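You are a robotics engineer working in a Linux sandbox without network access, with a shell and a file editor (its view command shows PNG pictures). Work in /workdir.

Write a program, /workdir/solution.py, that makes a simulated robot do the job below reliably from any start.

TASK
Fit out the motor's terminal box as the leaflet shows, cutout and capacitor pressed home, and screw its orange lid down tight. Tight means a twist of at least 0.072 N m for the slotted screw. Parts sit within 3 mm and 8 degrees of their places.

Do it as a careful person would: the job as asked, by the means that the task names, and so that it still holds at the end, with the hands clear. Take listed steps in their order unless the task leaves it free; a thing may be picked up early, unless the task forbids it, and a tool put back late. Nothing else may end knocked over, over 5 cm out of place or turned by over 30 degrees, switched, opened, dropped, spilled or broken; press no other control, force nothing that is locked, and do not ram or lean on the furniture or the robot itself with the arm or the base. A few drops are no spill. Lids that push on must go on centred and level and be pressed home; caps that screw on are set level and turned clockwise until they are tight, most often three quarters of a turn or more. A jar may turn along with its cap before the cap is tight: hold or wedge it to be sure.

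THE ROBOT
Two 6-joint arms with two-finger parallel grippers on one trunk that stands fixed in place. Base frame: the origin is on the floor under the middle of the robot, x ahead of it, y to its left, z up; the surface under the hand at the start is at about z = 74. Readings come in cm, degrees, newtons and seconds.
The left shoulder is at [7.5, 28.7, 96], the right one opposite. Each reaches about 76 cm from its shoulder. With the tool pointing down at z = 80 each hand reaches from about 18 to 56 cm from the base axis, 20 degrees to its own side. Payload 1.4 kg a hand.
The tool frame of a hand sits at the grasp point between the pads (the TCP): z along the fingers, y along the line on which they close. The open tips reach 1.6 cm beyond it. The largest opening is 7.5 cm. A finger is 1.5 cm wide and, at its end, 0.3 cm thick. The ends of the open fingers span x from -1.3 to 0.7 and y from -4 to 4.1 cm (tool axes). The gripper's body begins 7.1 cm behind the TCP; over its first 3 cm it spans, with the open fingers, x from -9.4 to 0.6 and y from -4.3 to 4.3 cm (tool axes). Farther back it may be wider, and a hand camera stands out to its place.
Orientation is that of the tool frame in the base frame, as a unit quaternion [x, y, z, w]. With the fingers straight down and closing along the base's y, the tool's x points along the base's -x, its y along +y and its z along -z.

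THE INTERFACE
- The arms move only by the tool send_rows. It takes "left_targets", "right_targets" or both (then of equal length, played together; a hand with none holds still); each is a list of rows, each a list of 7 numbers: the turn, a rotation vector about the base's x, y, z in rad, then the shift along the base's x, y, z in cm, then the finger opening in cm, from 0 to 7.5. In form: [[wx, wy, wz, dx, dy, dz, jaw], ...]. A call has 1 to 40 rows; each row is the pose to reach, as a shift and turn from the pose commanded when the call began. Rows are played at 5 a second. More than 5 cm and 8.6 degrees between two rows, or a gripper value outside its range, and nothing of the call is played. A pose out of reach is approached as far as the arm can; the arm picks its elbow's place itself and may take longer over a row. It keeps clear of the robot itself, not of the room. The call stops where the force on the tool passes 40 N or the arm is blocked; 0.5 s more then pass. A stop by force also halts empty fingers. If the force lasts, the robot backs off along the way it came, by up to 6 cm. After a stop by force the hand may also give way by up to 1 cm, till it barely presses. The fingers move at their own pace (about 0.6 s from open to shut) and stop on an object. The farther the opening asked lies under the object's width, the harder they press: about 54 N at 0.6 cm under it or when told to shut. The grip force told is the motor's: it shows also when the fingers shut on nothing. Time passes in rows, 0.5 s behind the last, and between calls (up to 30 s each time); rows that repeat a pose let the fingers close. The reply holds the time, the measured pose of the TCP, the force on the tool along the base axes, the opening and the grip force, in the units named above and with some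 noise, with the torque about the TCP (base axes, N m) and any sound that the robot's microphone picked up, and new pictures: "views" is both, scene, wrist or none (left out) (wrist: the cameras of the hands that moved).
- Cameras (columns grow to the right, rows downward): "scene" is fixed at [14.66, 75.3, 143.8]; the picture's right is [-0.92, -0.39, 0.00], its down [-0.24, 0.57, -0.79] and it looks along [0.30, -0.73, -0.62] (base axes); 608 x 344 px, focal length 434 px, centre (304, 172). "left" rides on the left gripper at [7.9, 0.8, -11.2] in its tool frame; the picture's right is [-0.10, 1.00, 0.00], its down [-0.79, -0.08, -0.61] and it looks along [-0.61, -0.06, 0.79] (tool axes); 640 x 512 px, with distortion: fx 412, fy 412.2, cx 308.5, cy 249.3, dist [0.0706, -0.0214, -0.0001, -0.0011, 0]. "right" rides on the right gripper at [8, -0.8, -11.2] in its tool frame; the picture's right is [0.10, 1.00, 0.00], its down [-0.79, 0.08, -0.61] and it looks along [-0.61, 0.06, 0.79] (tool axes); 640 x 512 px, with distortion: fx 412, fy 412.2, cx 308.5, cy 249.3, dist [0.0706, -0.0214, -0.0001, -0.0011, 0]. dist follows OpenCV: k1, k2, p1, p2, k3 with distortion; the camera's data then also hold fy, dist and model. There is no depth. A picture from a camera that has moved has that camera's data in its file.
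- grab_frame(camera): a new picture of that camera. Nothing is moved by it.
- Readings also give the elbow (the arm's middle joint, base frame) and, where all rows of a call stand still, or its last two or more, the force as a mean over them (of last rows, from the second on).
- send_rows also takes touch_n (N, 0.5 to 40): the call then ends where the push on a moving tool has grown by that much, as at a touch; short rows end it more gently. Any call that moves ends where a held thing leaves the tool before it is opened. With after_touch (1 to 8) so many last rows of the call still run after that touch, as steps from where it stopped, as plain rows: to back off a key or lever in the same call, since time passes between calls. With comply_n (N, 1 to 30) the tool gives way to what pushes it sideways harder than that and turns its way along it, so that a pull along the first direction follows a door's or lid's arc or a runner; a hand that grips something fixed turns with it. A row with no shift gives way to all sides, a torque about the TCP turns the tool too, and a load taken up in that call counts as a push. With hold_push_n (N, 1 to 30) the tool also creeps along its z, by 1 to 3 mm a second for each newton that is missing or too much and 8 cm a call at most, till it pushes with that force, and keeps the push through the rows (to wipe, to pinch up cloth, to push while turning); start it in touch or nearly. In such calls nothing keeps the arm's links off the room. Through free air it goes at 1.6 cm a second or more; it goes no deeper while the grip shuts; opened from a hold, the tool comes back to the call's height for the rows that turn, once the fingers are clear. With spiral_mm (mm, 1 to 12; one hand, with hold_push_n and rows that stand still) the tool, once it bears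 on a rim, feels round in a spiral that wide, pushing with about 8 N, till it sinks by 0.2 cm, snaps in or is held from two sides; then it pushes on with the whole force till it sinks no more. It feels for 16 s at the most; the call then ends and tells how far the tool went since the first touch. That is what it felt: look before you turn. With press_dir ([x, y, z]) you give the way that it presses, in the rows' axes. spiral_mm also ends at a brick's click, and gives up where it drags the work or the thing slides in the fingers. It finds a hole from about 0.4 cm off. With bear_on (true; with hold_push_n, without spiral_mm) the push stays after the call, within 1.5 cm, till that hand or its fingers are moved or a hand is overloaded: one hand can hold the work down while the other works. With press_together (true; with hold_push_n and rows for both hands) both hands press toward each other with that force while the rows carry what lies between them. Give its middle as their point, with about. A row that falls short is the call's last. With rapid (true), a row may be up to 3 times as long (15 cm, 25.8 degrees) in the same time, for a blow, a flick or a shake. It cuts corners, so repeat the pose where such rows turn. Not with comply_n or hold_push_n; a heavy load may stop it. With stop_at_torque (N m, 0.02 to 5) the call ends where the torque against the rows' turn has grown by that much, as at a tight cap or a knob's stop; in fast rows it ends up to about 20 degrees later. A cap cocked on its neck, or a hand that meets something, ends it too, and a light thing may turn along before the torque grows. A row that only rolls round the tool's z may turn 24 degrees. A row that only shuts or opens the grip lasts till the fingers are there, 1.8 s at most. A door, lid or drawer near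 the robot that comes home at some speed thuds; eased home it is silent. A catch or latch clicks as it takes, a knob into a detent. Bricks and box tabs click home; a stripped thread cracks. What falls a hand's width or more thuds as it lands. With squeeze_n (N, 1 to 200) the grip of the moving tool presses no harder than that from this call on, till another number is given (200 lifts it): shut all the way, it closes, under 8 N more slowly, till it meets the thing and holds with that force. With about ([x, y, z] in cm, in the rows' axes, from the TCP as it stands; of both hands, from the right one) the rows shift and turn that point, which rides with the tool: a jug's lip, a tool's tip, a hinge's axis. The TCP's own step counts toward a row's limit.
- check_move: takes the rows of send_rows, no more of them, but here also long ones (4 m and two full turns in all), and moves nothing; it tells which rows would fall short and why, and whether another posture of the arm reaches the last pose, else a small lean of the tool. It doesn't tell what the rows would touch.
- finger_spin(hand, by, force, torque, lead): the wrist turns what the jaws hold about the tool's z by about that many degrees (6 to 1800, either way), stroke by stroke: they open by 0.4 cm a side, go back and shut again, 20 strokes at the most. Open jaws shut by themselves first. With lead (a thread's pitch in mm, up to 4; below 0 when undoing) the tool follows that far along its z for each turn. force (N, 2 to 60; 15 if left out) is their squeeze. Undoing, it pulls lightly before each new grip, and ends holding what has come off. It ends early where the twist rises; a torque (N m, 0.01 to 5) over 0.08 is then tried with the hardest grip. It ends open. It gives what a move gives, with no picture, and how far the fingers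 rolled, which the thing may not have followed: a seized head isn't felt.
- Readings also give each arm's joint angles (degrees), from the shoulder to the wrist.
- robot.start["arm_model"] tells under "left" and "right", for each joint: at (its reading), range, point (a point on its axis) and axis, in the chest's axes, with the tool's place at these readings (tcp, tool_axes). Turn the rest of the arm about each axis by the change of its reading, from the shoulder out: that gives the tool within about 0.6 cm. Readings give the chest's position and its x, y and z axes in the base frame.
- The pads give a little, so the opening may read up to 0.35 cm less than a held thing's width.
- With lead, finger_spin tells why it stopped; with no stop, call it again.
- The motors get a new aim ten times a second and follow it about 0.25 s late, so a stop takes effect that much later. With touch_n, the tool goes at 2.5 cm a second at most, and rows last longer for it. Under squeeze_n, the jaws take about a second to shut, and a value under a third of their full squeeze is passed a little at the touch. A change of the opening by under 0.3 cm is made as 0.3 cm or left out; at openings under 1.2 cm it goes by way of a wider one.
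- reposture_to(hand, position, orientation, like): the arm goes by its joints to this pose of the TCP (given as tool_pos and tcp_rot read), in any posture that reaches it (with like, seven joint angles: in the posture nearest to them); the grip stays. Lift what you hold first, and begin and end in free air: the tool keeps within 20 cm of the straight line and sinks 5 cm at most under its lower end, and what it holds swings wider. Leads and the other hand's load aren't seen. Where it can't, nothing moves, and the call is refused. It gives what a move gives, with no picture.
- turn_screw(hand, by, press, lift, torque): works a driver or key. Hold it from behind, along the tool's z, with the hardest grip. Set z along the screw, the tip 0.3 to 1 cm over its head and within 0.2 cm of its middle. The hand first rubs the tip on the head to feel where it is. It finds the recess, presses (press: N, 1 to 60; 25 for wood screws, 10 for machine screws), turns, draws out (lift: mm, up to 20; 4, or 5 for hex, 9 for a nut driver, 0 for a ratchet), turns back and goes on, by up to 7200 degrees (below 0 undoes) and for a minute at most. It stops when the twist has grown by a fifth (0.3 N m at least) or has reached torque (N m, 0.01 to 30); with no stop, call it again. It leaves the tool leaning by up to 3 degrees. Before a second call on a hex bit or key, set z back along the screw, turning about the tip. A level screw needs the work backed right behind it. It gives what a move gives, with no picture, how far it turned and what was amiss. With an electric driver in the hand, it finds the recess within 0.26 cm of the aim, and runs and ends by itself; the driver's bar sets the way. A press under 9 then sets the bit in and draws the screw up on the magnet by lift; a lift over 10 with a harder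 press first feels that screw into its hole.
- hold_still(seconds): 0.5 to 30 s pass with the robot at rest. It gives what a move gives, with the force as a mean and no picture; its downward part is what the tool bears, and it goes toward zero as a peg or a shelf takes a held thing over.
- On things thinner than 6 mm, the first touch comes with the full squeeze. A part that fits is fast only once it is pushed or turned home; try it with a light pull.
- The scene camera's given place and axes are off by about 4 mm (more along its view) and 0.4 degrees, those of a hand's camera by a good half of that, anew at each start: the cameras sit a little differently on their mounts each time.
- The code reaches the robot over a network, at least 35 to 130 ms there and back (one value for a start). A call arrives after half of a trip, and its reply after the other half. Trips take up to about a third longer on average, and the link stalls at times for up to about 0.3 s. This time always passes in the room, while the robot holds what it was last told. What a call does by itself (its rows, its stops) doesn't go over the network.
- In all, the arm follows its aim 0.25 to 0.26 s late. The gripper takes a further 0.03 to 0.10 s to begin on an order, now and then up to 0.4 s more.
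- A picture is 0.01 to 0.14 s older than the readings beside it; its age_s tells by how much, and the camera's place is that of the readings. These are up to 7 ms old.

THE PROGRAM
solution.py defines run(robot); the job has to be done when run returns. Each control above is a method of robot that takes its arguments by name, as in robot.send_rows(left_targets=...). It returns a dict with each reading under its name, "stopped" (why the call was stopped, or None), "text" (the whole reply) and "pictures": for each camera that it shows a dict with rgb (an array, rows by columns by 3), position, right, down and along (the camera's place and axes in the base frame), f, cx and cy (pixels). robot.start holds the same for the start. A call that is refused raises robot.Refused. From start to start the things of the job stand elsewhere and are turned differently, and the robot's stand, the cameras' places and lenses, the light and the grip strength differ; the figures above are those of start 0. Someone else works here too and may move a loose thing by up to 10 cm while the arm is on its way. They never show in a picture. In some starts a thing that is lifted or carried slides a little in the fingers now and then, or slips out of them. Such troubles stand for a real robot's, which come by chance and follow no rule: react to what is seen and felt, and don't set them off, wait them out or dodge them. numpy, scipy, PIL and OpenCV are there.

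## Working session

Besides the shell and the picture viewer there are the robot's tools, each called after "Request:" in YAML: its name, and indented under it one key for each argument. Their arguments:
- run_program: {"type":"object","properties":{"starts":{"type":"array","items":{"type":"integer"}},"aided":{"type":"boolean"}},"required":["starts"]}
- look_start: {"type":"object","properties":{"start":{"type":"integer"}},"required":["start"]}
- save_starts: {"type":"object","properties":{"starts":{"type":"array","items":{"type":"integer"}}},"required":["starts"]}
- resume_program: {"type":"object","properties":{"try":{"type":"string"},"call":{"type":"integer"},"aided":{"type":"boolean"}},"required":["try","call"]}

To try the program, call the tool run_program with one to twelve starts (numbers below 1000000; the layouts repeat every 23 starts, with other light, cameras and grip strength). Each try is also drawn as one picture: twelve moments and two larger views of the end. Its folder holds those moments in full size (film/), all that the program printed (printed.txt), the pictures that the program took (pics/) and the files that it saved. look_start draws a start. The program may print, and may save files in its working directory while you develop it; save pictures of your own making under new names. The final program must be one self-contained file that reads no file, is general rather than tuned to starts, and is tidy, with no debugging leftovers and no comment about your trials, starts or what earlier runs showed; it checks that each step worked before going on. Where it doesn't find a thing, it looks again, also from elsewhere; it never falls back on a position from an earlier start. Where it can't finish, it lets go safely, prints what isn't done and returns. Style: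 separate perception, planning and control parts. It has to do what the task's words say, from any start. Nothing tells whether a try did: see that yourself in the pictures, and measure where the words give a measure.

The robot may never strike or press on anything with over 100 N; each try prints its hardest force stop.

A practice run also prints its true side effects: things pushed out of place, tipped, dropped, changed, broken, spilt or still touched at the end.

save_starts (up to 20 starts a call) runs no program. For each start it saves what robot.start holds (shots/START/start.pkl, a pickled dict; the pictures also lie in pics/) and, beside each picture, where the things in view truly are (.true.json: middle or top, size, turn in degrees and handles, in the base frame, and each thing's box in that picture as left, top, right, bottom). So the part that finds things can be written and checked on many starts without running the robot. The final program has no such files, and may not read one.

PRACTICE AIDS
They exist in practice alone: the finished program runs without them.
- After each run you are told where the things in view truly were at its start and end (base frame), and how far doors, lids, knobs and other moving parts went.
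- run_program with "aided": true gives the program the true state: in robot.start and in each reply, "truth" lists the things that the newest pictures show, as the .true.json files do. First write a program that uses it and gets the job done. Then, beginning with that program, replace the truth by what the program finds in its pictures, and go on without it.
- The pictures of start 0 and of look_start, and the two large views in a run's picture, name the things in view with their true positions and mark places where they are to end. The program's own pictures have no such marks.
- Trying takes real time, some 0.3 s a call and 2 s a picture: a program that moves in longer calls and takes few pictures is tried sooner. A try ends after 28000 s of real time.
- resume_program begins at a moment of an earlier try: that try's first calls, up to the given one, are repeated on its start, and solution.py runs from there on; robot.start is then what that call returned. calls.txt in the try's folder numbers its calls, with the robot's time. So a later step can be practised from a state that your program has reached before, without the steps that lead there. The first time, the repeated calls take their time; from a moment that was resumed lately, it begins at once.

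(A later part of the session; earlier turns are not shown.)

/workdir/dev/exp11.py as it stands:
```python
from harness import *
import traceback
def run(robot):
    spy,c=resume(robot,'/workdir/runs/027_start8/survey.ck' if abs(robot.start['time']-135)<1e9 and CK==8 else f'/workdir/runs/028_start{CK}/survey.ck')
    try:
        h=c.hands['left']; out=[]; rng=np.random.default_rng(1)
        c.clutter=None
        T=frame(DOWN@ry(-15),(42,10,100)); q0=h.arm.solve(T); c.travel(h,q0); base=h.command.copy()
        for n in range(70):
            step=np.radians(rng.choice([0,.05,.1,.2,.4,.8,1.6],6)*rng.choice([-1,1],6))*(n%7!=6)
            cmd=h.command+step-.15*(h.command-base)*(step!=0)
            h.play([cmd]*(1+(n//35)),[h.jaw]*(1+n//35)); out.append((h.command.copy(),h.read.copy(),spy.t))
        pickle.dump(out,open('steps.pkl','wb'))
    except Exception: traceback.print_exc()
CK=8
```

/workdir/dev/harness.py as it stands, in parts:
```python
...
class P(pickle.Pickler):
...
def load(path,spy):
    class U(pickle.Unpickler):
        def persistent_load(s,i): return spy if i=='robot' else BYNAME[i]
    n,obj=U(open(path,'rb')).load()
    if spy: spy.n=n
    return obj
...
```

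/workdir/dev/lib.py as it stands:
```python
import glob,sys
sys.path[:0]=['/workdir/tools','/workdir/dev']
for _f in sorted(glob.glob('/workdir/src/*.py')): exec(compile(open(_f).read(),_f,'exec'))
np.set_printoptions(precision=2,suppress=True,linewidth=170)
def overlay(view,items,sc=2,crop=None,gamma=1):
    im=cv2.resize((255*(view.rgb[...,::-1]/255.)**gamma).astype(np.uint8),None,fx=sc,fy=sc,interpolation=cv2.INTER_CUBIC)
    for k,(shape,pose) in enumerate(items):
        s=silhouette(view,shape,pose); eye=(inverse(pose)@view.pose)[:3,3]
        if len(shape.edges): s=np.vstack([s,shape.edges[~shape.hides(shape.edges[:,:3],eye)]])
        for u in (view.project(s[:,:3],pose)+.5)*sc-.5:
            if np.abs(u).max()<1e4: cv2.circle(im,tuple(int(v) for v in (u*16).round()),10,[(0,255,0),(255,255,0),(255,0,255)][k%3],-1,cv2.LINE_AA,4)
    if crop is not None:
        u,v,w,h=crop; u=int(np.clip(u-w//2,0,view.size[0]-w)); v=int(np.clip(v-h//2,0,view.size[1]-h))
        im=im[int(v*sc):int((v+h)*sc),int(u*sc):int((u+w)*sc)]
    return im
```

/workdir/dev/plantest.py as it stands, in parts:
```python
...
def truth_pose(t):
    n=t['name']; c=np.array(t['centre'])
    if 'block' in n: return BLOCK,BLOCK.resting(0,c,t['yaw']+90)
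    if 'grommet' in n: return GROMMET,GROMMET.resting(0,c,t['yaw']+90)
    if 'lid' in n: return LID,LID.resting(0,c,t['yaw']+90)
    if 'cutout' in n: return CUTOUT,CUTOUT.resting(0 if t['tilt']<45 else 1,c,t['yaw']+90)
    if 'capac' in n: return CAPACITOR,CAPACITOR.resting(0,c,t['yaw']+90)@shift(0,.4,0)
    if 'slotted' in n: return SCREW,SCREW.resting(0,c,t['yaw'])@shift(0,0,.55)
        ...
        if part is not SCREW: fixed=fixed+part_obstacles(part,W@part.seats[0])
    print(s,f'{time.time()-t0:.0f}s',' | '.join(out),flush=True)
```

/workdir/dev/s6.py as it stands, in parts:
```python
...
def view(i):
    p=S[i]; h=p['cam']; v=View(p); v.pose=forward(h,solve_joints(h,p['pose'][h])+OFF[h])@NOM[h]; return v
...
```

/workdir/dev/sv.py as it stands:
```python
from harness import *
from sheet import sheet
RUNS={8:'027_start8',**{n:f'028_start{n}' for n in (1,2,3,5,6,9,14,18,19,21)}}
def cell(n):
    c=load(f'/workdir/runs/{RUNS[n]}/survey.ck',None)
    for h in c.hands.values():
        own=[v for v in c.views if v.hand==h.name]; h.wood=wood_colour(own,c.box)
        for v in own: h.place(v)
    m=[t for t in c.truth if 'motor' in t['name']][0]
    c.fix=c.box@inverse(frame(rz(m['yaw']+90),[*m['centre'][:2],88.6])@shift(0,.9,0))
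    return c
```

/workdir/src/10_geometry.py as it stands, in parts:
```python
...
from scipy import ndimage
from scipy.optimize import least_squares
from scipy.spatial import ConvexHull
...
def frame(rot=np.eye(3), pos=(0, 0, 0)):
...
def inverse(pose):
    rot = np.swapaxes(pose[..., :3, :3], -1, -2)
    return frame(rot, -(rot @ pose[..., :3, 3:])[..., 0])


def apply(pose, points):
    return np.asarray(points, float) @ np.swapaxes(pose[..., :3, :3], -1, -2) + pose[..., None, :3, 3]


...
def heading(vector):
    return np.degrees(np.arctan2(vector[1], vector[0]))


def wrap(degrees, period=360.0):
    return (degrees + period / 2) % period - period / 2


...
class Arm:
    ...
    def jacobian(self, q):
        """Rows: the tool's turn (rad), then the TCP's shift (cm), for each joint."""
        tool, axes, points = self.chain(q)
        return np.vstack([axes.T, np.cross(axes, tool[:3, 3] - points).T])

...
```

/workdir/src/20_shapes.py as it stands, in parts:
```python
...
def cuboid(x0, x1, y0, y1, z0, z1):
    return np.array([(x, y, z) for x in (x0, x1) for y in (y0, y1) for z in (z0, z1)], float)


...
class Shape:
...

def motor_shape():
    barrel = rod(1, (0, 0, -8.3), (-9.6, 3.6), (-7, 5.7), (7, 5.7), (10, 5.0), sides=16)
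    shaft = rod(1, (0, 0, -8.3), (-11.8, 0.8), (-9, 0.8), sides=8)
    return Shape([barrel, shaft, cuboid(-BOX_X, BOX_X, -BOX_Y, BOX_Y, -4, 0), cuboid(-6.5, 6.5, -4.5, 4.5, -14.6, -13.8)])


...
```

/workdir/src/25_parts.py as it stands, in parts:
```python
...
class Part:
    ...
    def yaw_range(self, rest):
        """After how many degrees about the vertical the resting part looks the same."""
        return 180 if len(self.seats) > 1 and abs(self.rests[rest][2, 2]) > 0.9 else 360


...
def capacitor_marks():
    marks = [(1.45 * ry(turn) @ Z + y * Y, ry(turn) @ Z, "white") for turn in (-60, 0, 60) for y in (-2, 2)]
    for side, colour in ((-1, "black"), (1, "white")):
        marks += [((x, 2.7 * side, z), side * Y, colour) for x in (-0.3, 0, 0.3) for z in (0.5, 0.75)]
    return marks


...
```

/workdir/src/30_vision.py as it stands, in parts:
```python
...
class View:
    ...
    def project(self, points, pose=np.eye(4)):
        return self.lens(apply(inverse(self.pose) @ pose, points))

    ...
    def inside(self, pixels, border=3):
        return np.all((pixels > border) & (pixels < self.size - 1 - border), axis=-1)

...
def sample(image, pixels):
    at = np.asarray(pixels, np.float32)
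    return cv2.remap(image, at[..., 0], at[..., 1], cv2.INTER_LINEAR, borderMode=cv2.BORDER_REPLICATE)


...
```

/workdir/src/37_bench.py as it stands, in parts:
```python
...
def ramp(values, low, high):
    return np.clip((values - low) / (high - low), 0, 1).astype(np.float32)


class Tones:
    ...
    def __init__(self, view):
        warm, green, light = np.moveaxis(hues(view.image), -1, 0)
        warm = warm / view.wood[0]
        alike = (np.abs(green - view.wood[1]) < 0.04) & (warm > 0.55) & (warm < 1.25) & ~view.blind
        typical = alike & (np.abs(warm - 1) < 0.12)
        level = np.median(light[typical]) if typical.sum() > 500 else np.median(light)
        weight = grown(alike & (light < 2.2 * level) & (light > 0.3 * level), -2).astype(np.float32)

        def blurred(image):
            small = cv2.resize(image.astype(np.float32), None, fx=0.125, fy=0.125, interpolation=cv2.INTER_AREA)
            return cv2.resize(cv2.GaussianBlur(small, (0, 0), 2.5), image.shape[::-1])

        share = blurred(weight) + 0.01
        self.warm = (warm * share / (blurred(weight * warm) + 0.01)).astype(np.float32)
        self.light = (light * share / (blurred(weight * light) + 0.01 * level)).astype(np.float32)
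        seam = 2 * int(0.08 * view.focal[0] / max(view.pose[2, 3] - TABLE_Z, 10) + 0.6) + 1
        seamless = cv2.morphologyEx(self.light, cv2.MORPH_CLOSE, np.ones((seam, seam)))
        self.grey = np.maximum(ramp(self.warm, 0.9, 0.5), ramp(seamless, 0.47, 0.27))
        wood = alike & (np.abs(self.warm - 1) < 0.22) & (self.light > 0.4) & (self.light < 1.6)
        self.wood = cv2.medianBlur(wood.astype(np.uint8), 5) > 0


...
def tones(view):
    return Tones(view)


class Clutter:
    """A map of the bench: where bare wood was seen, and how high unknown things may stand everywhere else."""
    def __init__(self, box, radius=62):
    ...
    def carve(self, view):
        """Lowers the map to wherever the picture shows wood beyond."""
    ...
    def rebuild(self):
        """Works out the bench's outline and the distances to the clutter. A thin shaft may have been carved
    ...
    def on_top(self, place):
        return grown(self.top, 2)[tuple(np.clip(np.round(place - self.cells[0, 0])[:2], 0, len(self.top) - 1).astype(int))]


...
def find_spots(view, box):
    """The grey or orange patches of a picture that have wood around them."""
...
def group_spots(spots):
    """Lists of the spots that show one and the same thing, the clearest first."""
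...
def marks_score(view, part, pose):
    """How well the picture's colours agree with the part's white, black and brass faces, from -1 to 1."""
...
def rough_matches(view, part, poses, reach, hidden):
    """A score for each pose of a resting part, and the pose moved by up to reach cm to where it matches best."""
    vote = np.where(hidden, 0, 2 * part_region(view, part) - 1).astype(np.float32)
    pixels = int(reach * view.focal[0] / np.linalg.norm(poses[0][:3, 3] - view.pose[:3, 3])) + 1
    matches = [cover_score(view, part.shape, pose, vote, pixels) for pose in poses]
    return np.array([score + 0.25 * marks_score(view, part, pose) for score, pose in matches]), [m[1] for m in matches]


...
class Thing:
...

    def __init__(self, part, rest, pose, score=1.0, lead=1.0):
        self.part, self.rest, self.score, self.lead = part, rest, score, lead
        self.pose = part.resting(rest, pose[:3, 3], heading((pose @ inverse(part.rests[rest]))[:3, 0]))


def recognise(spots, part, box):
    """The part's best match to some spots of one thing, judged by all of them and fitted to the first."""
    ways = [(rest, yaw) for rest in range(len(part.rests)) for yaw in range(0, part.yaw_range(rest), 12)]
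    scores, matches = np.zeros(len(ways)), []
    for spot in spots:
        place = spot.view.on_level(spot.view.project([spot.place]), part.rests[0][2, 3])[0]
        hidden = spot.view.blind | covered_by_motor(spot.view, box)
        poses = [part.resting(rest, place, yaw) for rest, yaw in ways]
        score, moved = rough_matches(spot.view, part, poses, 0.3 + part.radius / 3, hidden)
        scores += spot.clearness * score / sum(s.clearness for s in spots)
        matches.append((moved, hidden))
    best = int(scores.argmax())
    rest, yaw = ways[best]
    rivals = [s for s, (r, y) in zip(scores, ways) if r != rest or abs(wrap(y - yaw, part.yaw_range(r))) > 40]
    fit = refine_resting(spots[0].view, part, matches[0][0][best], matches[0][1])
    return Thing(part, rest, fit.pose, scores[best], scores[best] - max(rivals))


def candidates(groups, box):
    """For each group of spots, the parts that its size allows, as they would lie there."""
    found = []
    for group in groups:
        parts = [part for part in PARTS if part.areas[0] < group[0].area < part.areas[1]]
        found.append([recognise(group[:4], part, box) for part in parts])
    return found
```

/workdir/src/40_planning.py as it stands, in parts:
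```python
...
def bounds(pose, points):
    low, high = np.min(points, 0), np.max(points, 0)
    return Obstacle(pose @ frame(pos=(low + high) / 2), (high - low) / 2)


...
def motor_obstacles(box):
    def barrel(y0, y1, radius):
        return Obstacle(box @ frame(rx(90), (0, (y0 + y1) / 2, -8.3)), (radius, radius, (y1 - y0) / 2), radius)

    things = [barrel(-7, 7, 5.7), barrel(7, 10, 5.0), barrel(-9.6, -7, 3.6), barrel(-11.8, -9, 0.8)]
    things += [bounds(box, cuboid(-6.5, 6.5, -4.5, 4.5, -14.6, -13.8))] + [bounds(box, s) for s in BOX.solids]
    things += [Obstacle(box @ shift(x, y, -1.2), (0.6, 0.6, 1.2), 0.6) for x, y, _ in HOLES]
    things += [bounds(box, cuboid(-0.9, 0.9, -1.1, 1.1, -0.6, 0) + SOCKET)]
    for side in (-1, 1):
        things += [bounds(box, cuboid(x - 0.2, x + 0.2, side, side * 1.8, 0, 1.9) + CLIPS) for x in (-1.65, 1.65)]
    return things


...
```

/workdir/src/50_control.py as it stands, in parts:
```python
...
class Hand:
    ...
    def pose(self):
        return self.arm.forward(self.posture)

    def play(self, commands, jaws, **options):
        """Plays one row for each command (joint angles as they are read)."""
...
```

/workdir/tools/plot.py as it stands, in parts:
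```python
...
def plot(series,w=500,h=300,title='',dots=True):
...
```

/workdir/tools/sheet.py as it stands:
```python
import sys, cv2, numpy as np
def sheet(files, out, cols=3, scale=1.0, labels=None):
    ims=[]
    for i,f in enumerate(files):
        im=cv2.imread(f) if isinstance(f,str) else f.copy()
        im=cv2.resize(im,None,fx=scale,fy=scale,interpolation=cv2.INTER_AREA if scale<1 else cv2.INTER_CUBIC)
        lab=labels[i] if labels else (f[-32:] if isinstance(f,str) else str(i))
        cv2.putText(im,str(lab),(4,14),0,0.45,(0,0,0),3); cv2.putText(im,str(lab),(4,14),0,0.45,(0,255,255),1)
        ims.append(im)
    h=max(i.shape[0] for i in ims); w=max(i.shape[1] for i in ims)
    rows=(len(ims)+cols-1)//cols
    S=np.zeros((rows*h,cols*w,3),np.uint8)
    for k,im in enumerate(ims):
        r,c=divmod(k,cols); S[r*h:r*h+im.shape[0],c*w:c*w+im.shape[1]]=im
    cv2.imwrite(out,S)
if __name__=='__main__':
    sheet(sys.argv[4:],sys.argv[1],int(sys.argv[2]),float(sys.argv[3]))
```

```bash
cd /workdir; cat tools/plot.py | head -20; cat > tmp/t.py <<'E'
import sys; sys.path.insert(0,'/workdir/dev')
from harness import *
from plot import plot; from sheet import sheet
D=pickle.load(open('/workdir/runs/029_start8/steps.pkl','rb')); C=np.degrees([d[0] for d in D]); R=np.degrees([d[1] for d in D])
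ims=[]
for j in range(6):
    dq=np.diff(R[:,j]); e=(C-R)[1:,j]; pre=C[1:,j]-R[:-1,j]
    ims.append(plot([(pre[:34],e[:34],0),(pre[34:],e[34:],0)],title=f'joint {j}: error after vs error before move'))
sheet(ims,'/workdir/tmp/a.png',3,1,['']*6)
E
python3 tmp/t.py
```

```text
import cv2,numpy as np
COL=[(200,0,0),(0,0,220),(0,150,0),(180,0,180),(0,150,200),(100,100,100)]
def plot(series,w=500,h=300,title='',dots=True):
    im=np.full((h,w,3),255,np.uint8)
    xs=np.concatenate([np.asarray(s[0],float) for s in series]); ys=np.concatenate([np.asarray(s[1],float) for s in series])
    x0,x1,y0,y1=xs.min(),xs.max()+1e-9,ys.min(),ys.max()+1e-9
    f=lambda x,y:(int(40+(x-x0)/(x1-x0)*(w-50)),int(h-20-(y-y0)/(y1-y0)*(h-40)))
    for v in np.linspace(y0,y1,5): cv2.line(im,f(x0,v),f(x1,v),(225,225,225)); cv2.putText(im,f'{v:.2f}',(0,f(x0,v)[1]),0,.35,(0,0,0))
    for v in np.linspace(x0,x1,5): cv2.line(im,f(v,y0),f(v,y1),(225,225,225)); cv2.putText(im,f'{v:.2f}',(f(v,y0)[0]-20,h-5),0,.35,(0,0,0))
    for k,s in enumerate(series):
        P=[f(a,b) for a,b in zip(s[0],s[1])]
        if len(s)<3: cv2.polylines(im,[np.array(P)],False,COL[k%6],1,cv2.LINE_AA)
        if dots:
            for p in P: cv2.circle(im,p,2,COL[k%6],-1)
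    cv2.putText(im,title,(50,14),0,.45,(0,0,0)); return im
```

View /workdir/tmp/a.png

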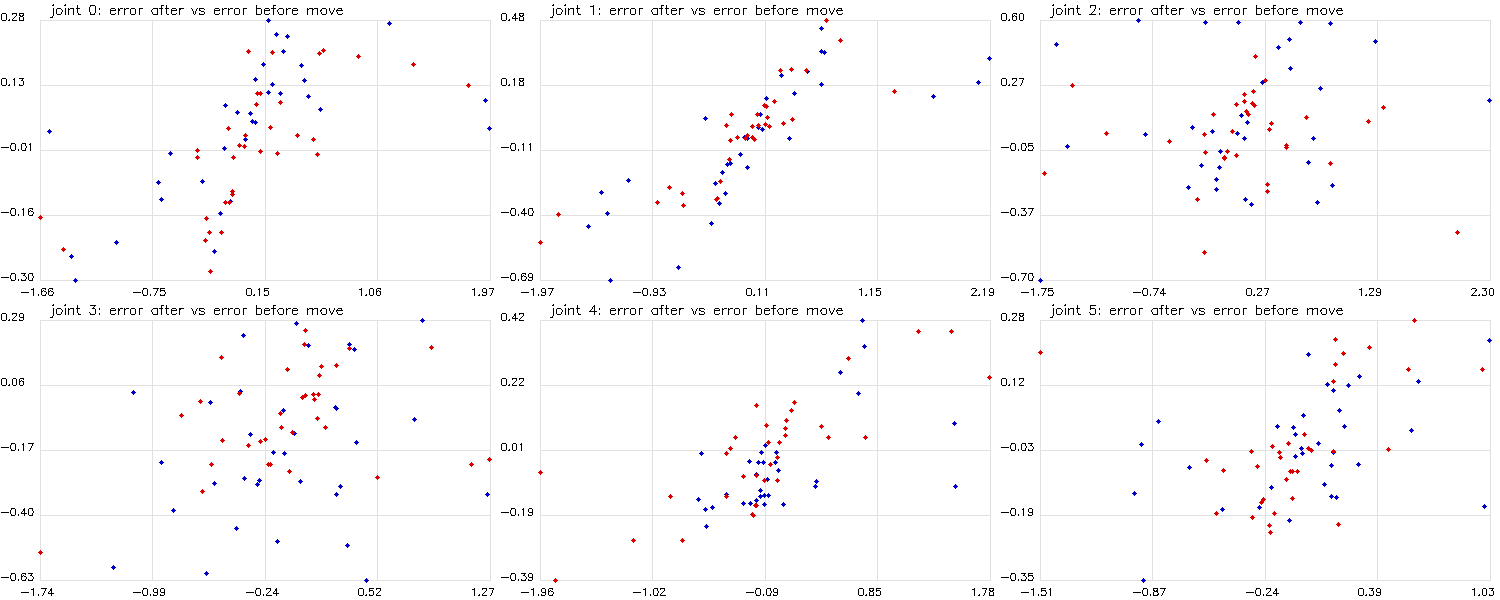

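```bash
cd /workdir; python3 - <<'E'
s=open('dev/exp11.py').read()
s=s.replace("h.play([cmd]*(1+(n//35)),[h.jaw]*(1+n//35));","k=(5,12)[n//35]; R=[h.command+(cmd-h.command)*(.5-.5*np.cos(np.pi*min(1,i/k))) for i in range(1,k+3)]; h.play(R,[h.jaw]*len(R));")
open('dev/exp11.py','w').write(s)
E
sed -i 's/029_start8/030_start8/' tmp/t.py
```

```text
(no output)
```

Request:
resume_program:
  try: "027_start8"
  call: 64

```text
start 8: the program ran to its end; ended at 323 s after 72 calls; force stops 0; side effects: none; picture: runs/030_start8/film.png
truly, at the start (base frame, cm): terminal block middle [31.6, -6.8, 74.7], turned -145.0 degrees; cable grommet middle [60.0, 1.8, 74.9], turned 178.0 degrees; hooded box lid middle [61.6, -16.5, 75.7], turned -84.0 degrees; thermal cutout middle [50.6, -12.0, 74.9], turned -173.0 degrees; run capacitor middle [40.2, 28.7, 75.5], turned 174.0 degrees; slotted screw middle [35.5, -17.5, 74.3], turned 179.0 degrees; slotted screw middle [34.4, 7.3, 74.3], turned 72.0 degrees; slotted screw middle [36.1, -11.1, 74.4], turned 18.0 degrees; slotted screw middle [50.4, -19.6, 74.3], turned -171.0 degrees; open pump motor middle [50.5, 4.1, 81.3], turned -90.0 degrees; blue wound pole middle [40.1, -40.0, 76.8], turned 0.0 degrees; blue wound pole middle [47.1, -40.0, 76.8], turned 0.0 degrees; cross screwdriver middle [57.7, -40.5, 84.8], turned -107.0 degrees; flat screwdriver middle [60.0, 28.2, 85.3], turned -86.0 degrees; yellow wound pole middle [47.1, -47.0, 76.8], turned 0.0 degrees
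truly, at the end (base frame, cm): terminal block middle [31.6, -6.8, 74.7], turned -145.0 degrees; cable grommet middle [60.0, 1.8, 74.9], turned 178.0 degrees; hooded box lid middle [61.6, -16.5, 75.7], turned -84.0 degrees; thermal cutout middle [50.6, -12.0, 74.9], turned -173.0 degrees; run capacitor middle [40.2, 28.7, 75.5], turned 174.0 degrees; slotted screw middle [35.5, -17.5, 74.3], turned 179.0 degrees; slotted screw middle [36.1, -11.1, 74.4], turned 18.0 degrees; slotted screw middle [50.4, -19.6, 74.3], turned -171.0 degrees; open pump motor middle [50.5, 4.1, 81.3], turned -90.0 degrees; flat screwdriver middle [60.0, 28.2, 85.3], turned -86.0 degrees; yellow wound pole middle [40.1, -47.0, 76.8], turned 0.0 degrees; blue wound pole middle [40.1, -40.0, 76.8], turned 0.0 degrees; red wound pole middle [40.1, -54.0, 76.8], turned 0.0 degrees; yellow wound pole middle [47.1, -47.0, 76.8], turned 0.0 degrees; blue wound pole middle [47.1, -40.0, 76.8], turned 0.0 degrees; red wound pole middle [47.1, -54.0, 76.8], turned 0.0 degrees
```

```bash
cd /workdir; python3 tmp/t.py
```

```text
(no output)
```

View /workdir/tmp/a.png

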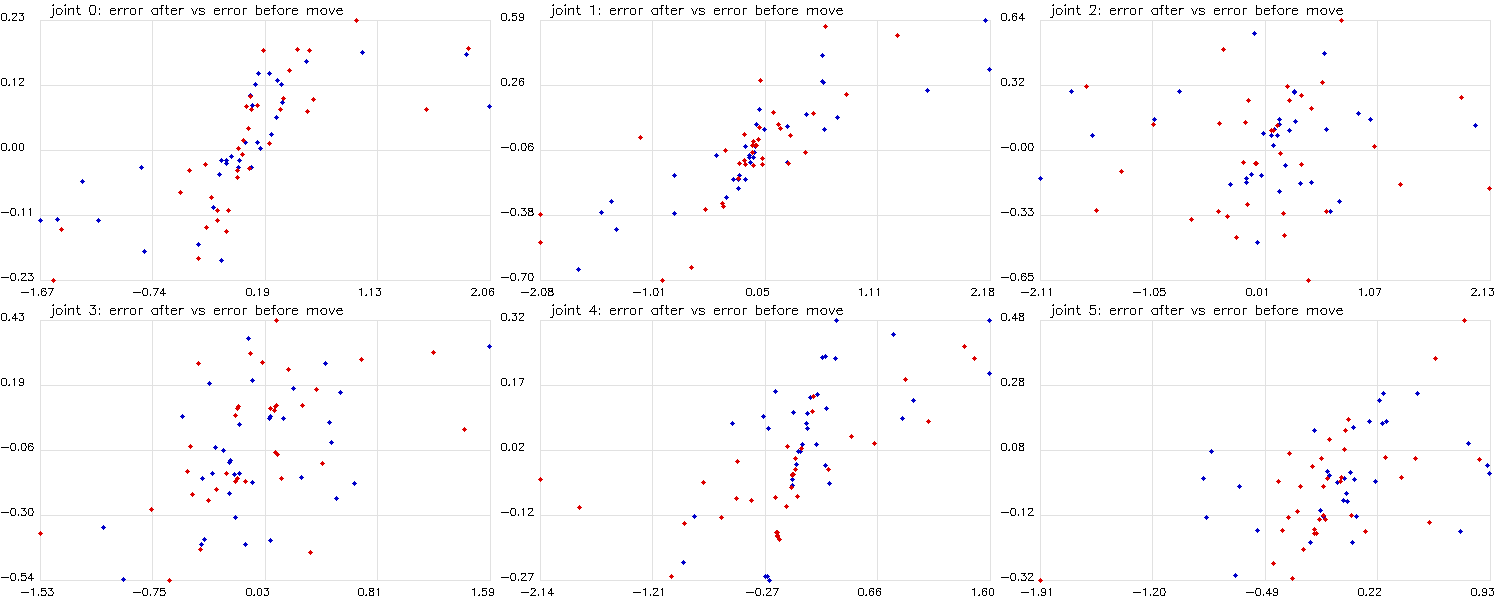

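```bash
cd /workdir; cat > tmp/t.py <<'E'
import sys; sys.path.insert(0,'/workdir/dev')
from harness import *
from plot import plot; from sheet import sheet
A=Arm('left'); ims=[]; PRE=[];E=[];J=None
for r in ('029','030'):
    D=pickle.load(open(f'/workdir/runs/{r}_start8/steps.pkl','rb')); C=np.array([d[0] for d in D]); R=np.array([d[1] for d in D])
    PRE.append(C[1:]-R[:-1]); E.append((C-R)[1:]); J=A.jacobian(R.mean(0))
PRE=np.vstack(PRE);E=np.vstack(E); S=np.diag([57.3]*3+[1]*3)@J
F=np.c_[np.degrees(PRE),np.clip(np.degrees(PRE),-.25,.25),np.ones(len(PRE))]
B=np.linalg.lstsq(F,np.degrees(E),rcond=None)[0]; print(B.T); print('res',(np.degrees(E)-F@B).std(0),np.degrees(E).std(0)); print(np.corrcoef((np.degrees(E)-F@B).T))
for j in range(6):
    ims.append(plot([((PRE@S.T)[:69,j],(E@S.T)[:69,j],0),((PRE@S.T)[69:,j],(E@S.T)[69:,j],0)],title=f'cart {j}: error after vs error before move'))
sheet(ims,'/workdir/tmp/a.png',3,1,['']*6)
E
python3 tmp/t.py
```

```text
[[ 0.01  0.    0.02 -0.01  0.01  0.    0.51  0.03 -0.05 -0.03 -0.09  0.04  0.  ]
 [ 0.    0.13  0.05  0.05 -0.03 -0.02 -0.    0.7   0.01 -0.14  0.09  0.06 -0.04]
 [-0.03  0.   -0.04 -0.16  0.02  0.06  0.23 -0.48  0.22  0.3   0.01 -0.02  0.02]
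 [ 0.04  0.01  0.05  0.14 -0.02 -0.08 -0.26  0.35  0.01 -0.    0.07  0.11 -0.06]
 [-0.02 -0.01 -0.01  0.    0.05 -0.06  0.01  0.01  0.03  0.03  0.45  0.17  0.01]
 [ 0.05 -0.02 -0.06  0.07 -0.02 -0.02 -0.11  0.1   0.23 -0.2   0.09  0.51 -0.02]]
res [0.07 0.12 0.24 0.19 0.1  0.11] [0.13 0.25 0.27 0.23 0.15 0.14]
[[ 1.   -0.09  0.03 -0.09 -0.52 -0.28]
 [-0.09  1.   -0.67  0.61  0.09  0.19]
 [ 0.03 -0.67  1.   -0.88 -0.11 -0.17]
 [-0.09  0.61 -0.88  1.    0.18  0.26]
 [-0.52  0.09 -0.11  0.18  1.    0.26]
 [-0.28  0.19 -0.17  0.26  0.26  1.  ]]
```

View /workdir/tmp/a.png

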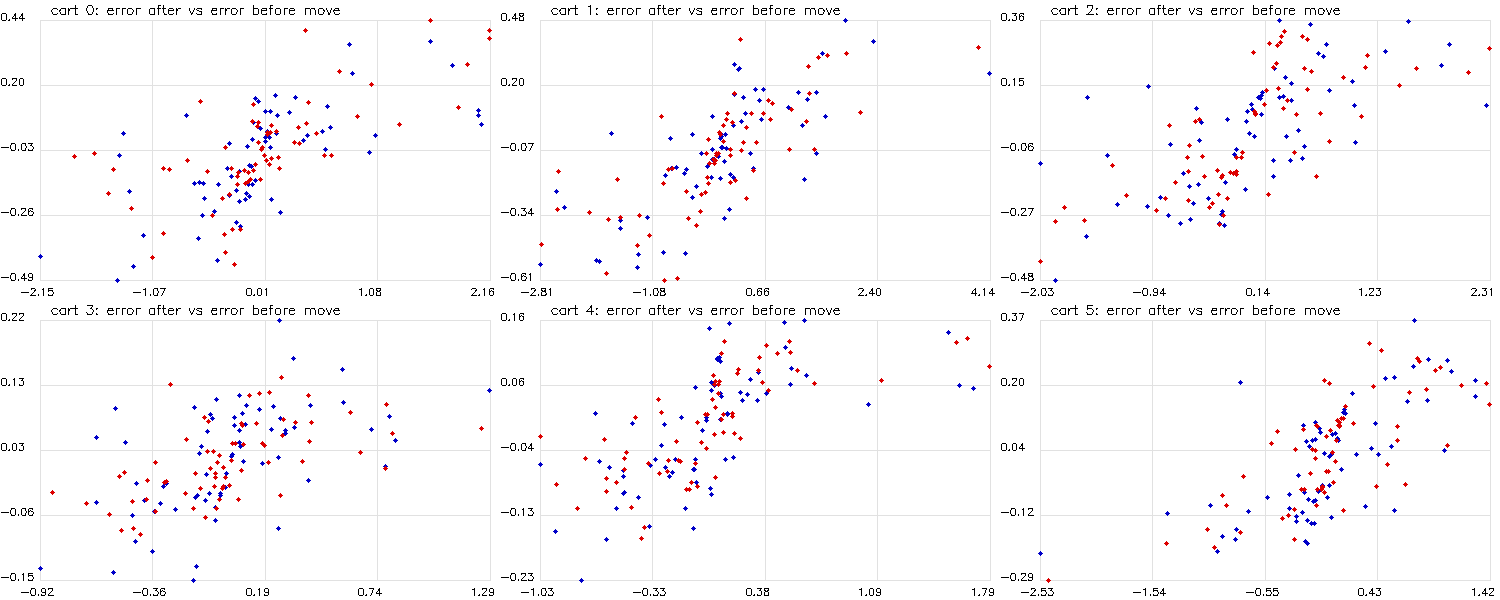

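```bash
cd /workdir; python3 - <<'E'
s=open('src/20_shapes.py').read()
s=s.replace("cuboid(-6.5, 6.5, -4.5, 4.5, -14.6, -13.8)])","MOTOR_FOOT])").replace("def motor_shape():","MOTOR_FOOT = cuboid(-6.5, 6.5, -5.5, 5.5, -14.6, -13.8)\n\n\ndef motor_shape():")
open('src/20_shapes.py','w').write(s)
s=open('src/40_planning.py').read()
s=s.replace("bounds(box, cuboid(-6.5, 6.5, -4.5, 4.5, -14.6, -13.8))","bounds(box, MOTOR_FOOT)")
open('src/40_planning.py','w').write(s)
s=open('src/10_geometry.py').read()
s=s.replace("import least_squares","import least_squares, linear_sum_assignment")
open('src/10_geometry.py','w').write(s)
s=open('src/37_bench.py').read()
s=s.replace("self.grey = np.maximum(ramp(self.warm, 0.9, 0.5), ramp(seamless, 0.47, 0.27))","self.grey = np.maximum(ramp(self.warm, 0.9, 0.5) * ramp(self.warm, -1.6, -1.0), ramp(seamless, 0.47, 0.27))")
s=s.replace("""    scores, matches = np.zeros(len(ways)), []
""","""    scores, matches = np.array([-0.04 * (rest > 0) for rest, _ in ways]), []
""")
s=s[:s.index("def candidates(")]+'''def assign(groups, wanted, box):
    """The things that these groups of spots most likely are, as many of the wanted parts as can be found."""
    groups = [group for group in groups if group[0].clearness > 0.14]
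    merit, things = np.zeros((len(groups), len(wanted))), {}
    for row, group in enumerate(groups):
        support = min(1.0, 2 * sum(spot.clearness for spot in group)) ** 0.5
        for part in set(wanted):
            if part.areas[0] < group[0].area < part.areas[1]:
                things[row, part] = recognise(group[:4], part, box)
                merit[row, [w is part for w in wanted]] = max(support * things[row, part].score - 0.55, 0)
    return [things[row, wanted[k]] for row, k in zip(*linear_sum_assignment(-merit)) if merit[row, k] > 0]
'''
s=s.replace("    def __init__(self, part, rest, pose, score=1.0, lead=1.0):\n        self.part, self.rest, self.score, self.lead = part, rest, score, lead","    def __init__(self, part, rest, pose, score=1.0, lead=1.0):\n        self.part, self.rest, self.score, self.lead = part, rest, score, lead")
open('src/37_bench.py','w').write(s)
E
cat > dev/findtest.py <<'E'
from sv import *
from plantest import truth_pose
ims=[];lab=[]
for n in eval(sys.argv[1]):
    c=cell(n); t0=time.time(); m=Clutter(c.box); spots=[]
    for v in c.views: m.carve(v); spots+=find_spots(v,c.box)
    m.rebuild(); G=group_spots([s for s in spots if m.on_top(s.place)])
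    F=assign(G,list(PARTS)+[SCREW]*3,c.box); T=[(*truth_pose(t),t) for t in c.truth if truth_pose(t)]; out=[]; hit=set()
    for b in sorted(F,key=lambda t:PARTS.index(t.part)):
        d=[np.linalg.norm((c.fix@q)[:2,3]-b.pose[:2,3])+99*(p is not b.part) for p,q,t in T]; k=int(np.argmin(d)); p,q,t=T[k]; q=c.fix@q
        if d[k]<2.5: hit.add(k)
        out.append(f"{b.part.name.split()[-1][:3]}/{b.rest} {b.score:.2f}+{b.lead:.2f} "+('FALSE' if d[k]>2.5 else '' if p is SCREW else f'{d[k]:.1f} {wrap(heading(b.pose[:3,0])-heading(q[:3,0]),p.yaw_range(0)):.0f}'))
        if p is CAPACITOR:
            g=min(G,key=lambda g:np.linalg.norm(g[0].place-b.pose[:3,3]))
            for s in g[:3]: ims.append(overlay(s.view,[(Shape([cuboid(-.2,.2,-3.5,-3.3,-.1,.1)]),b.pose)],2,(*s.view.project([s.place])[0],100,100))); lab.append(n)
    print(n,f'{time.time()-t0:.0f}s',' | '.join(out),'MISSED',[(T[k][0].name,apply(inverse(c.box),[T[k][1][:3,3]])[0][:2].round()) for k in range(len(T)) if k not in hit],flush=True)
sheet(ims,'/workdir/tmp/a.png',9,1,lab)
E
python3 dev/findtest.py 'list(RUNS)'
```

```text
8 10s blo/0 0.96+0.34 0.5 0 | cut/0 0.89+0.14 0.6 1 | cap/0 0.99+0.06 0.6 179 | gro/0 0.82+0.05 0.8 -1 | lid/0 0.97+0.22 0.6 1 | scr/0 0.76+0.18  | scr/0 0.72+0.16  | scr/0 0.77+0.14  | scr/0 0.74+0.16  MISSED []
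1 8s blo/0 1.07+0.36 0.1 -1 | cut/0 0.99+0.15 0.3 1 | cap/0 1.02+0.17 0.4 1 | gro/0 1.02+0.02 0.2 -1 | lid/0 0.92+0.26 0.2 0 | scr/0 0.79+0.18  | scr/0 0.78+0.14  | scr/0 0.80+0.15  | scr/0 0.78+0.14  MISSED []
2 7s blo/0 0.67+0.07 0.5 0 | cut/0 1.03+0.18 1.0 -1 | cap/0 0.90+0.12 0.9 -179 | gro/0 1.02+0.04 0.4 0 | lid/0 0.72+0.13 0.3 -1 | scr/0 0.85+0.14  | scr/0 0.85+0.19  | scr/0 0.81+0.17  | scr/0 0.76+0.17  MISSED []
3 10s blo/0 0.95+0.38 0.2 -1 | cut/0 0.97+0.16 0.1 2 | cap/0 0.98+0.10 0.5 2 | gro/0 0.98+0.04 0.1 -1 | lid/0 1.01+0.25 0.4 0 | scr/0 0.79+0.18  | scr/0 0.71+0.10  | scr/0 0.72+0.15  | scr/0 0.78+0.17  MISSED []
5 7s blo/0 1.03+0.39 0.1 -0 | cut/0 0.97+0.12 0.2 -2 | cap/0 1.01+0.23 0.1 1 | gro/0 0.99+0.03 0.4 -1 | lid/0 0.88+0.17 0.6 0 | scr/0 0.76+0.16  | scr/0 0.83+0.18  | scr/0 0.82+0.16  | scr/0 0.74+0.14  MISSED []
6 12s blo/0 0.96+0.41 0.0 -0 | cut/0 0.93+0.10 0.5 1 | cap/0 1.03+0.15 0.5 178 | gro/0 1.02+0.03 0.1 0 | lid/0 0.66+0.07 0.1 -0 | scr/0 0.78+0.13  | scr/0 0.82+0.20  | scr/0 0.70+0.12  | scr/0 0.82+0.21  MISSED []
9 11s blo/0 1.02+0.40 0.3 -1 | cut/0 0.97+0.18 0.1 0 | cap/0 0.92+0.06 0.8 1 | gro/0 1.01+0.02 0.2 -0 | lid/0 0.99+0.24 0.2 -0 | scr/0 0.80+0.16  | scr/0 0.83+0.22  | scr/0 0.77+0.19  | scr/0 0.83+0.18  MISSED []
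14 10s blo/0 0.97+0.38 0.1 -0 | cut/0 0.99+0.18 0.1 -1 | cap/0 0.97+0.02 1.0 178 | gro/0 0.94+0.02 0.7 -1 | lid/0 0.94+0.22 0.5 -0 | scr/0 0.78+0.16  | scr/0 0.72+0.15  | scr/0 0.75+0.18  | scr/0 0.71+0.07  MISSED []
18 12s blo/0 0.89+0.37 0.3 -1 | cut/0 0.95+0.16 0.1 2 | cap/0 1.02+0.02 0.3 177 | gro/0 1.01+0.04 0.1 0 | lid/0 0.98+0.20 0.2 -0 | scr/0 0.70+0.15  | scr/0 0.65+0.13  | scr/0 0.66+0.14  | scr/0 0.66+0.08  MISSED []
19 6s blo/0 0.91+0.19 0.1 0 | cap/0 1.00+0.13 0.5 -1 | gro/0 1.03+0.04 0.1 -1 | lid/0 1.02+0.32 0.4 0 | scr/0 0.80+0.18  | scr/0 0.79+0.11  | scr/0 0.79+0.14  | scr/0 0.76+0.16  MISSED [('thermal cutout', array([-10.,  35.]))]
21 10s blo/0 0.99+0.28 0.2 0 | cut/0 0.96+0.23 0.2 0 | cap/0 0.97+0.00 0.2 180 | gro/0 0.94+0.03 0.2 0 | lid/0 0.94+0.22 0.3 1 | scr/0 0.70+0.07  | scr/0 0.71+0.09  | scr/0 0.71+0.17  | scr/0 0.55+0.10  MISSED []
```

View /workdir/tmp/a.png

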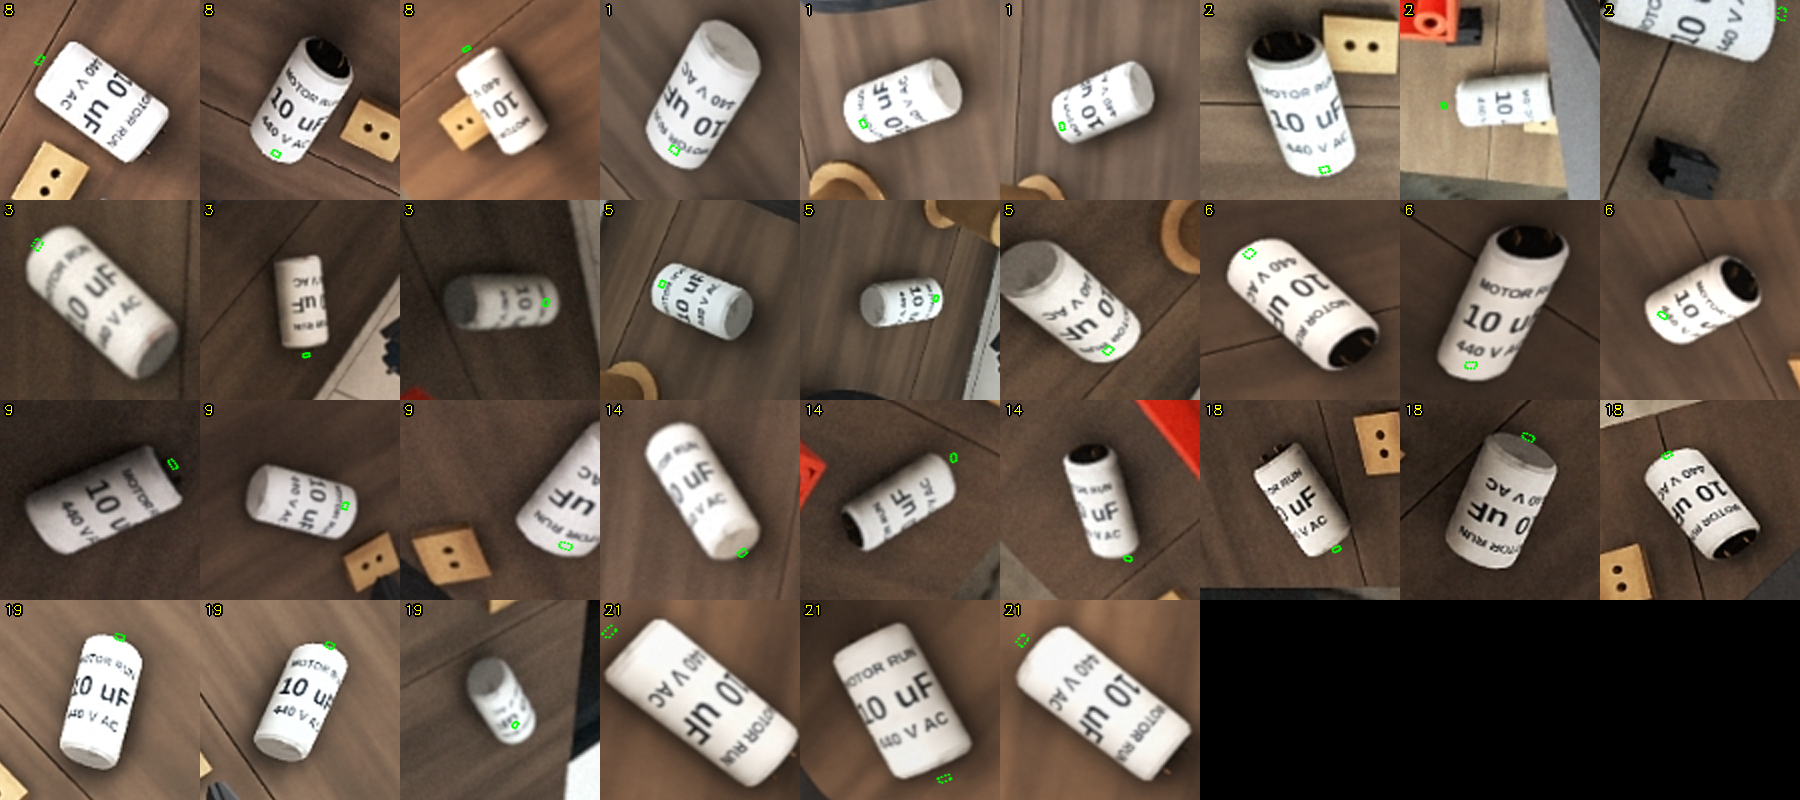

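```bash
cd /workdir; cat > tmp/t.py <<'E'
import sys; sys.path.insert(0,'/workdir/dev')
from sv import *
from plantest import truth_pose
ims=[]
for n in (6,3,14):
    c=cell(n); q=c.fix@[truth_pose(t)[1] for t in c.truth if 'capac' in t['name']][0]
    S=sorted([s for v in c.views for s in find_spots(v,c.box) if np.linalg.norm(s.place-q[:3,3])<2.5],key=lambda s:-s.clearness)[:3]
    for s in S:
        v=s.view; sc,P=rough_matches(v,CAPACITOR,[q,q@frame(rz(180))],1.5,v.blind); t=tones(v)
        u=v.project([(0,y,z) for y in (-2.7,2.7) for z in (0,.6)],P[0])
        print(n,sc,[round(marks_score(v,CAPACITOR,p),2) for p in P],sample(t.light,u[None])[0],sample(t.warm,u[None])[0])
        u=v.project([s.place])[0]; ims.append(np.vstack([overlay(v,[(CAPACITOR.shape,P[0])],2,(*u,100,100)),cv2.resize(cv2.getRectSubPix(np.dstack([t.grey*255]*3),(100,100),tuple(u)),None,fx=2,fy=2).astype(np.uint8)]))
sheet(ims,'/workdir/tmp/a.png',9,1)
E
python3 tmp/t.py
```

```text
6 [0.86 1.04] [np.float64(0.09), np.float64(0.92)] [0.24 3.22 4.04 4.02] [0.62 0.13 0.04 0.04]
6 [0.87 1.05] [np.float64(0.13), np.float64(0.89)] [0.2  3.71 4.53 4.53] [0.83 0.15 0.22 0.22]
6 [0.8  0.98] [np.float64(-0.11), np.float64(0.61)] [0.18 0.84 2.79 3.46] [0.63 0.3  0.1  0.01]
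3 [0.98 0.84] [np.float64(0.87), np.float64(0.43)] [3.95 3.96 2.05 3.12] [0.12 0.13 0.45 0.27]
3 [1.02 1.02] [np.float64(0.88), np.float64(0.88)] [4.18 4.29 2.96 3.05] [0.27 0.26 0.38 0.38]
3 [1.04 0.75] [np.float64(0.94), np.float64(-0.22)] [3.83 3.26 1.23 1.21] [0.25 0.22 0.3  0.41]
14 [1.   0.85] [np.float64(0.92), np.float64(0.29)] [3.37 3.37 2.1  2.26] [0.01 0.   0.46 0.37]
14 [0.99 1.04] [np.float64(0.63), np.float64(0.89)] [2.8  3.48 3.28 3.14] [0.07 0.06 0.07 0.07]
14 [0.87 1.03] [np.float64(0.29), np.float64(0.92)] [0.44 2.67 3.29 3.28] [0.36 0.03 0.08 0.08]
```

View /workdir/tmp/a.png

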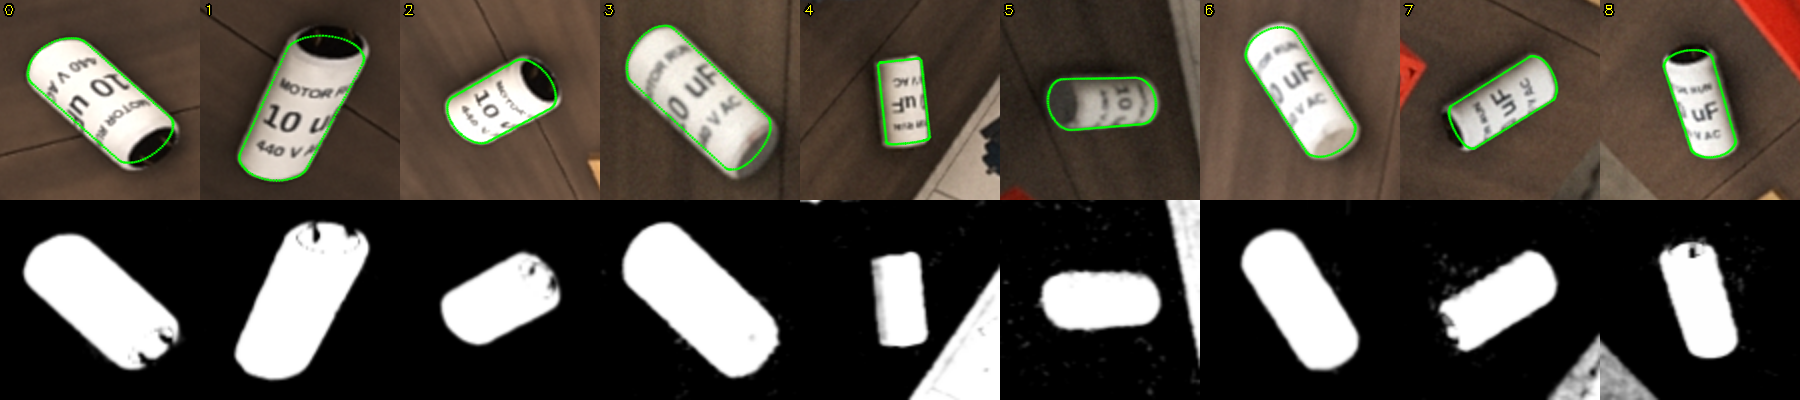

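```bash
cd /workdir; sed -i 's/for x in (-0.3, 0, 0.3) for z in (0.5, 0.75)\]/for x in (-0.15, 0.15) for z in (-0.6, -0.3, 0)]/' src/25_parts.py; python3 dev/findtest.py '(8,2,6,14,18,21,3,9)' | grep -o 'cap/[^|]*'; cat > tmp/t.py <<'E'
import sys; sys.path.insert(0,'/workdir/dev')
from sv import *
ims=[]
c=cell(19); p=apply(c.fix,[[t['centre'] for t in c.truth if 'cutout' in t['name']][0]])
for v in c.views:
    u=v.project(p)[0]
    if v.inside(u,-10) and apply(inverse(v.pose),p)[0,2]>0:
        t=tones(v); print([(round(s.area,1),round(s.clearness,2)) for s in find_spots(v,c.box) if np.linalg.norm(s.place-p)<3])
        ims.append(np.vstack([overlay(v,[],2,(*u,100,100)),cv2.resize(cv2.getRectSubPix(np.dstack([t.grey*255,t.wood*255,v.blind*255]).astype(np.uint8),(100,100),tuple(u)),None,fx=2,fy=2).astype(np.uint8)]))
sheet(ims,'/workdir/tmp/a.png',9,1)
E
python3 tmp/t.py
```

```text
cap/0 1.00+0.05 0.6 -1 
cap/0 0.88+0.07 0.9 1 
cap/0 1.05+0.17 0.5 -2 
cap/0 1.01+0.07 1.1 -0 
cap/0 1.04+0.06 0.3 -2 
cap/0 0.97+0.00 0.2 180 
cap/0 0.97+0.10 0.5 2 
cap/0 0.92+0.06 0.8 1 
[]
[]
[]
[]
[]
[(np.float64(3.5), np.float64(0.07))]
[]
[]
[]
[(np.float64(0.4), np.float64(0.12))]
```

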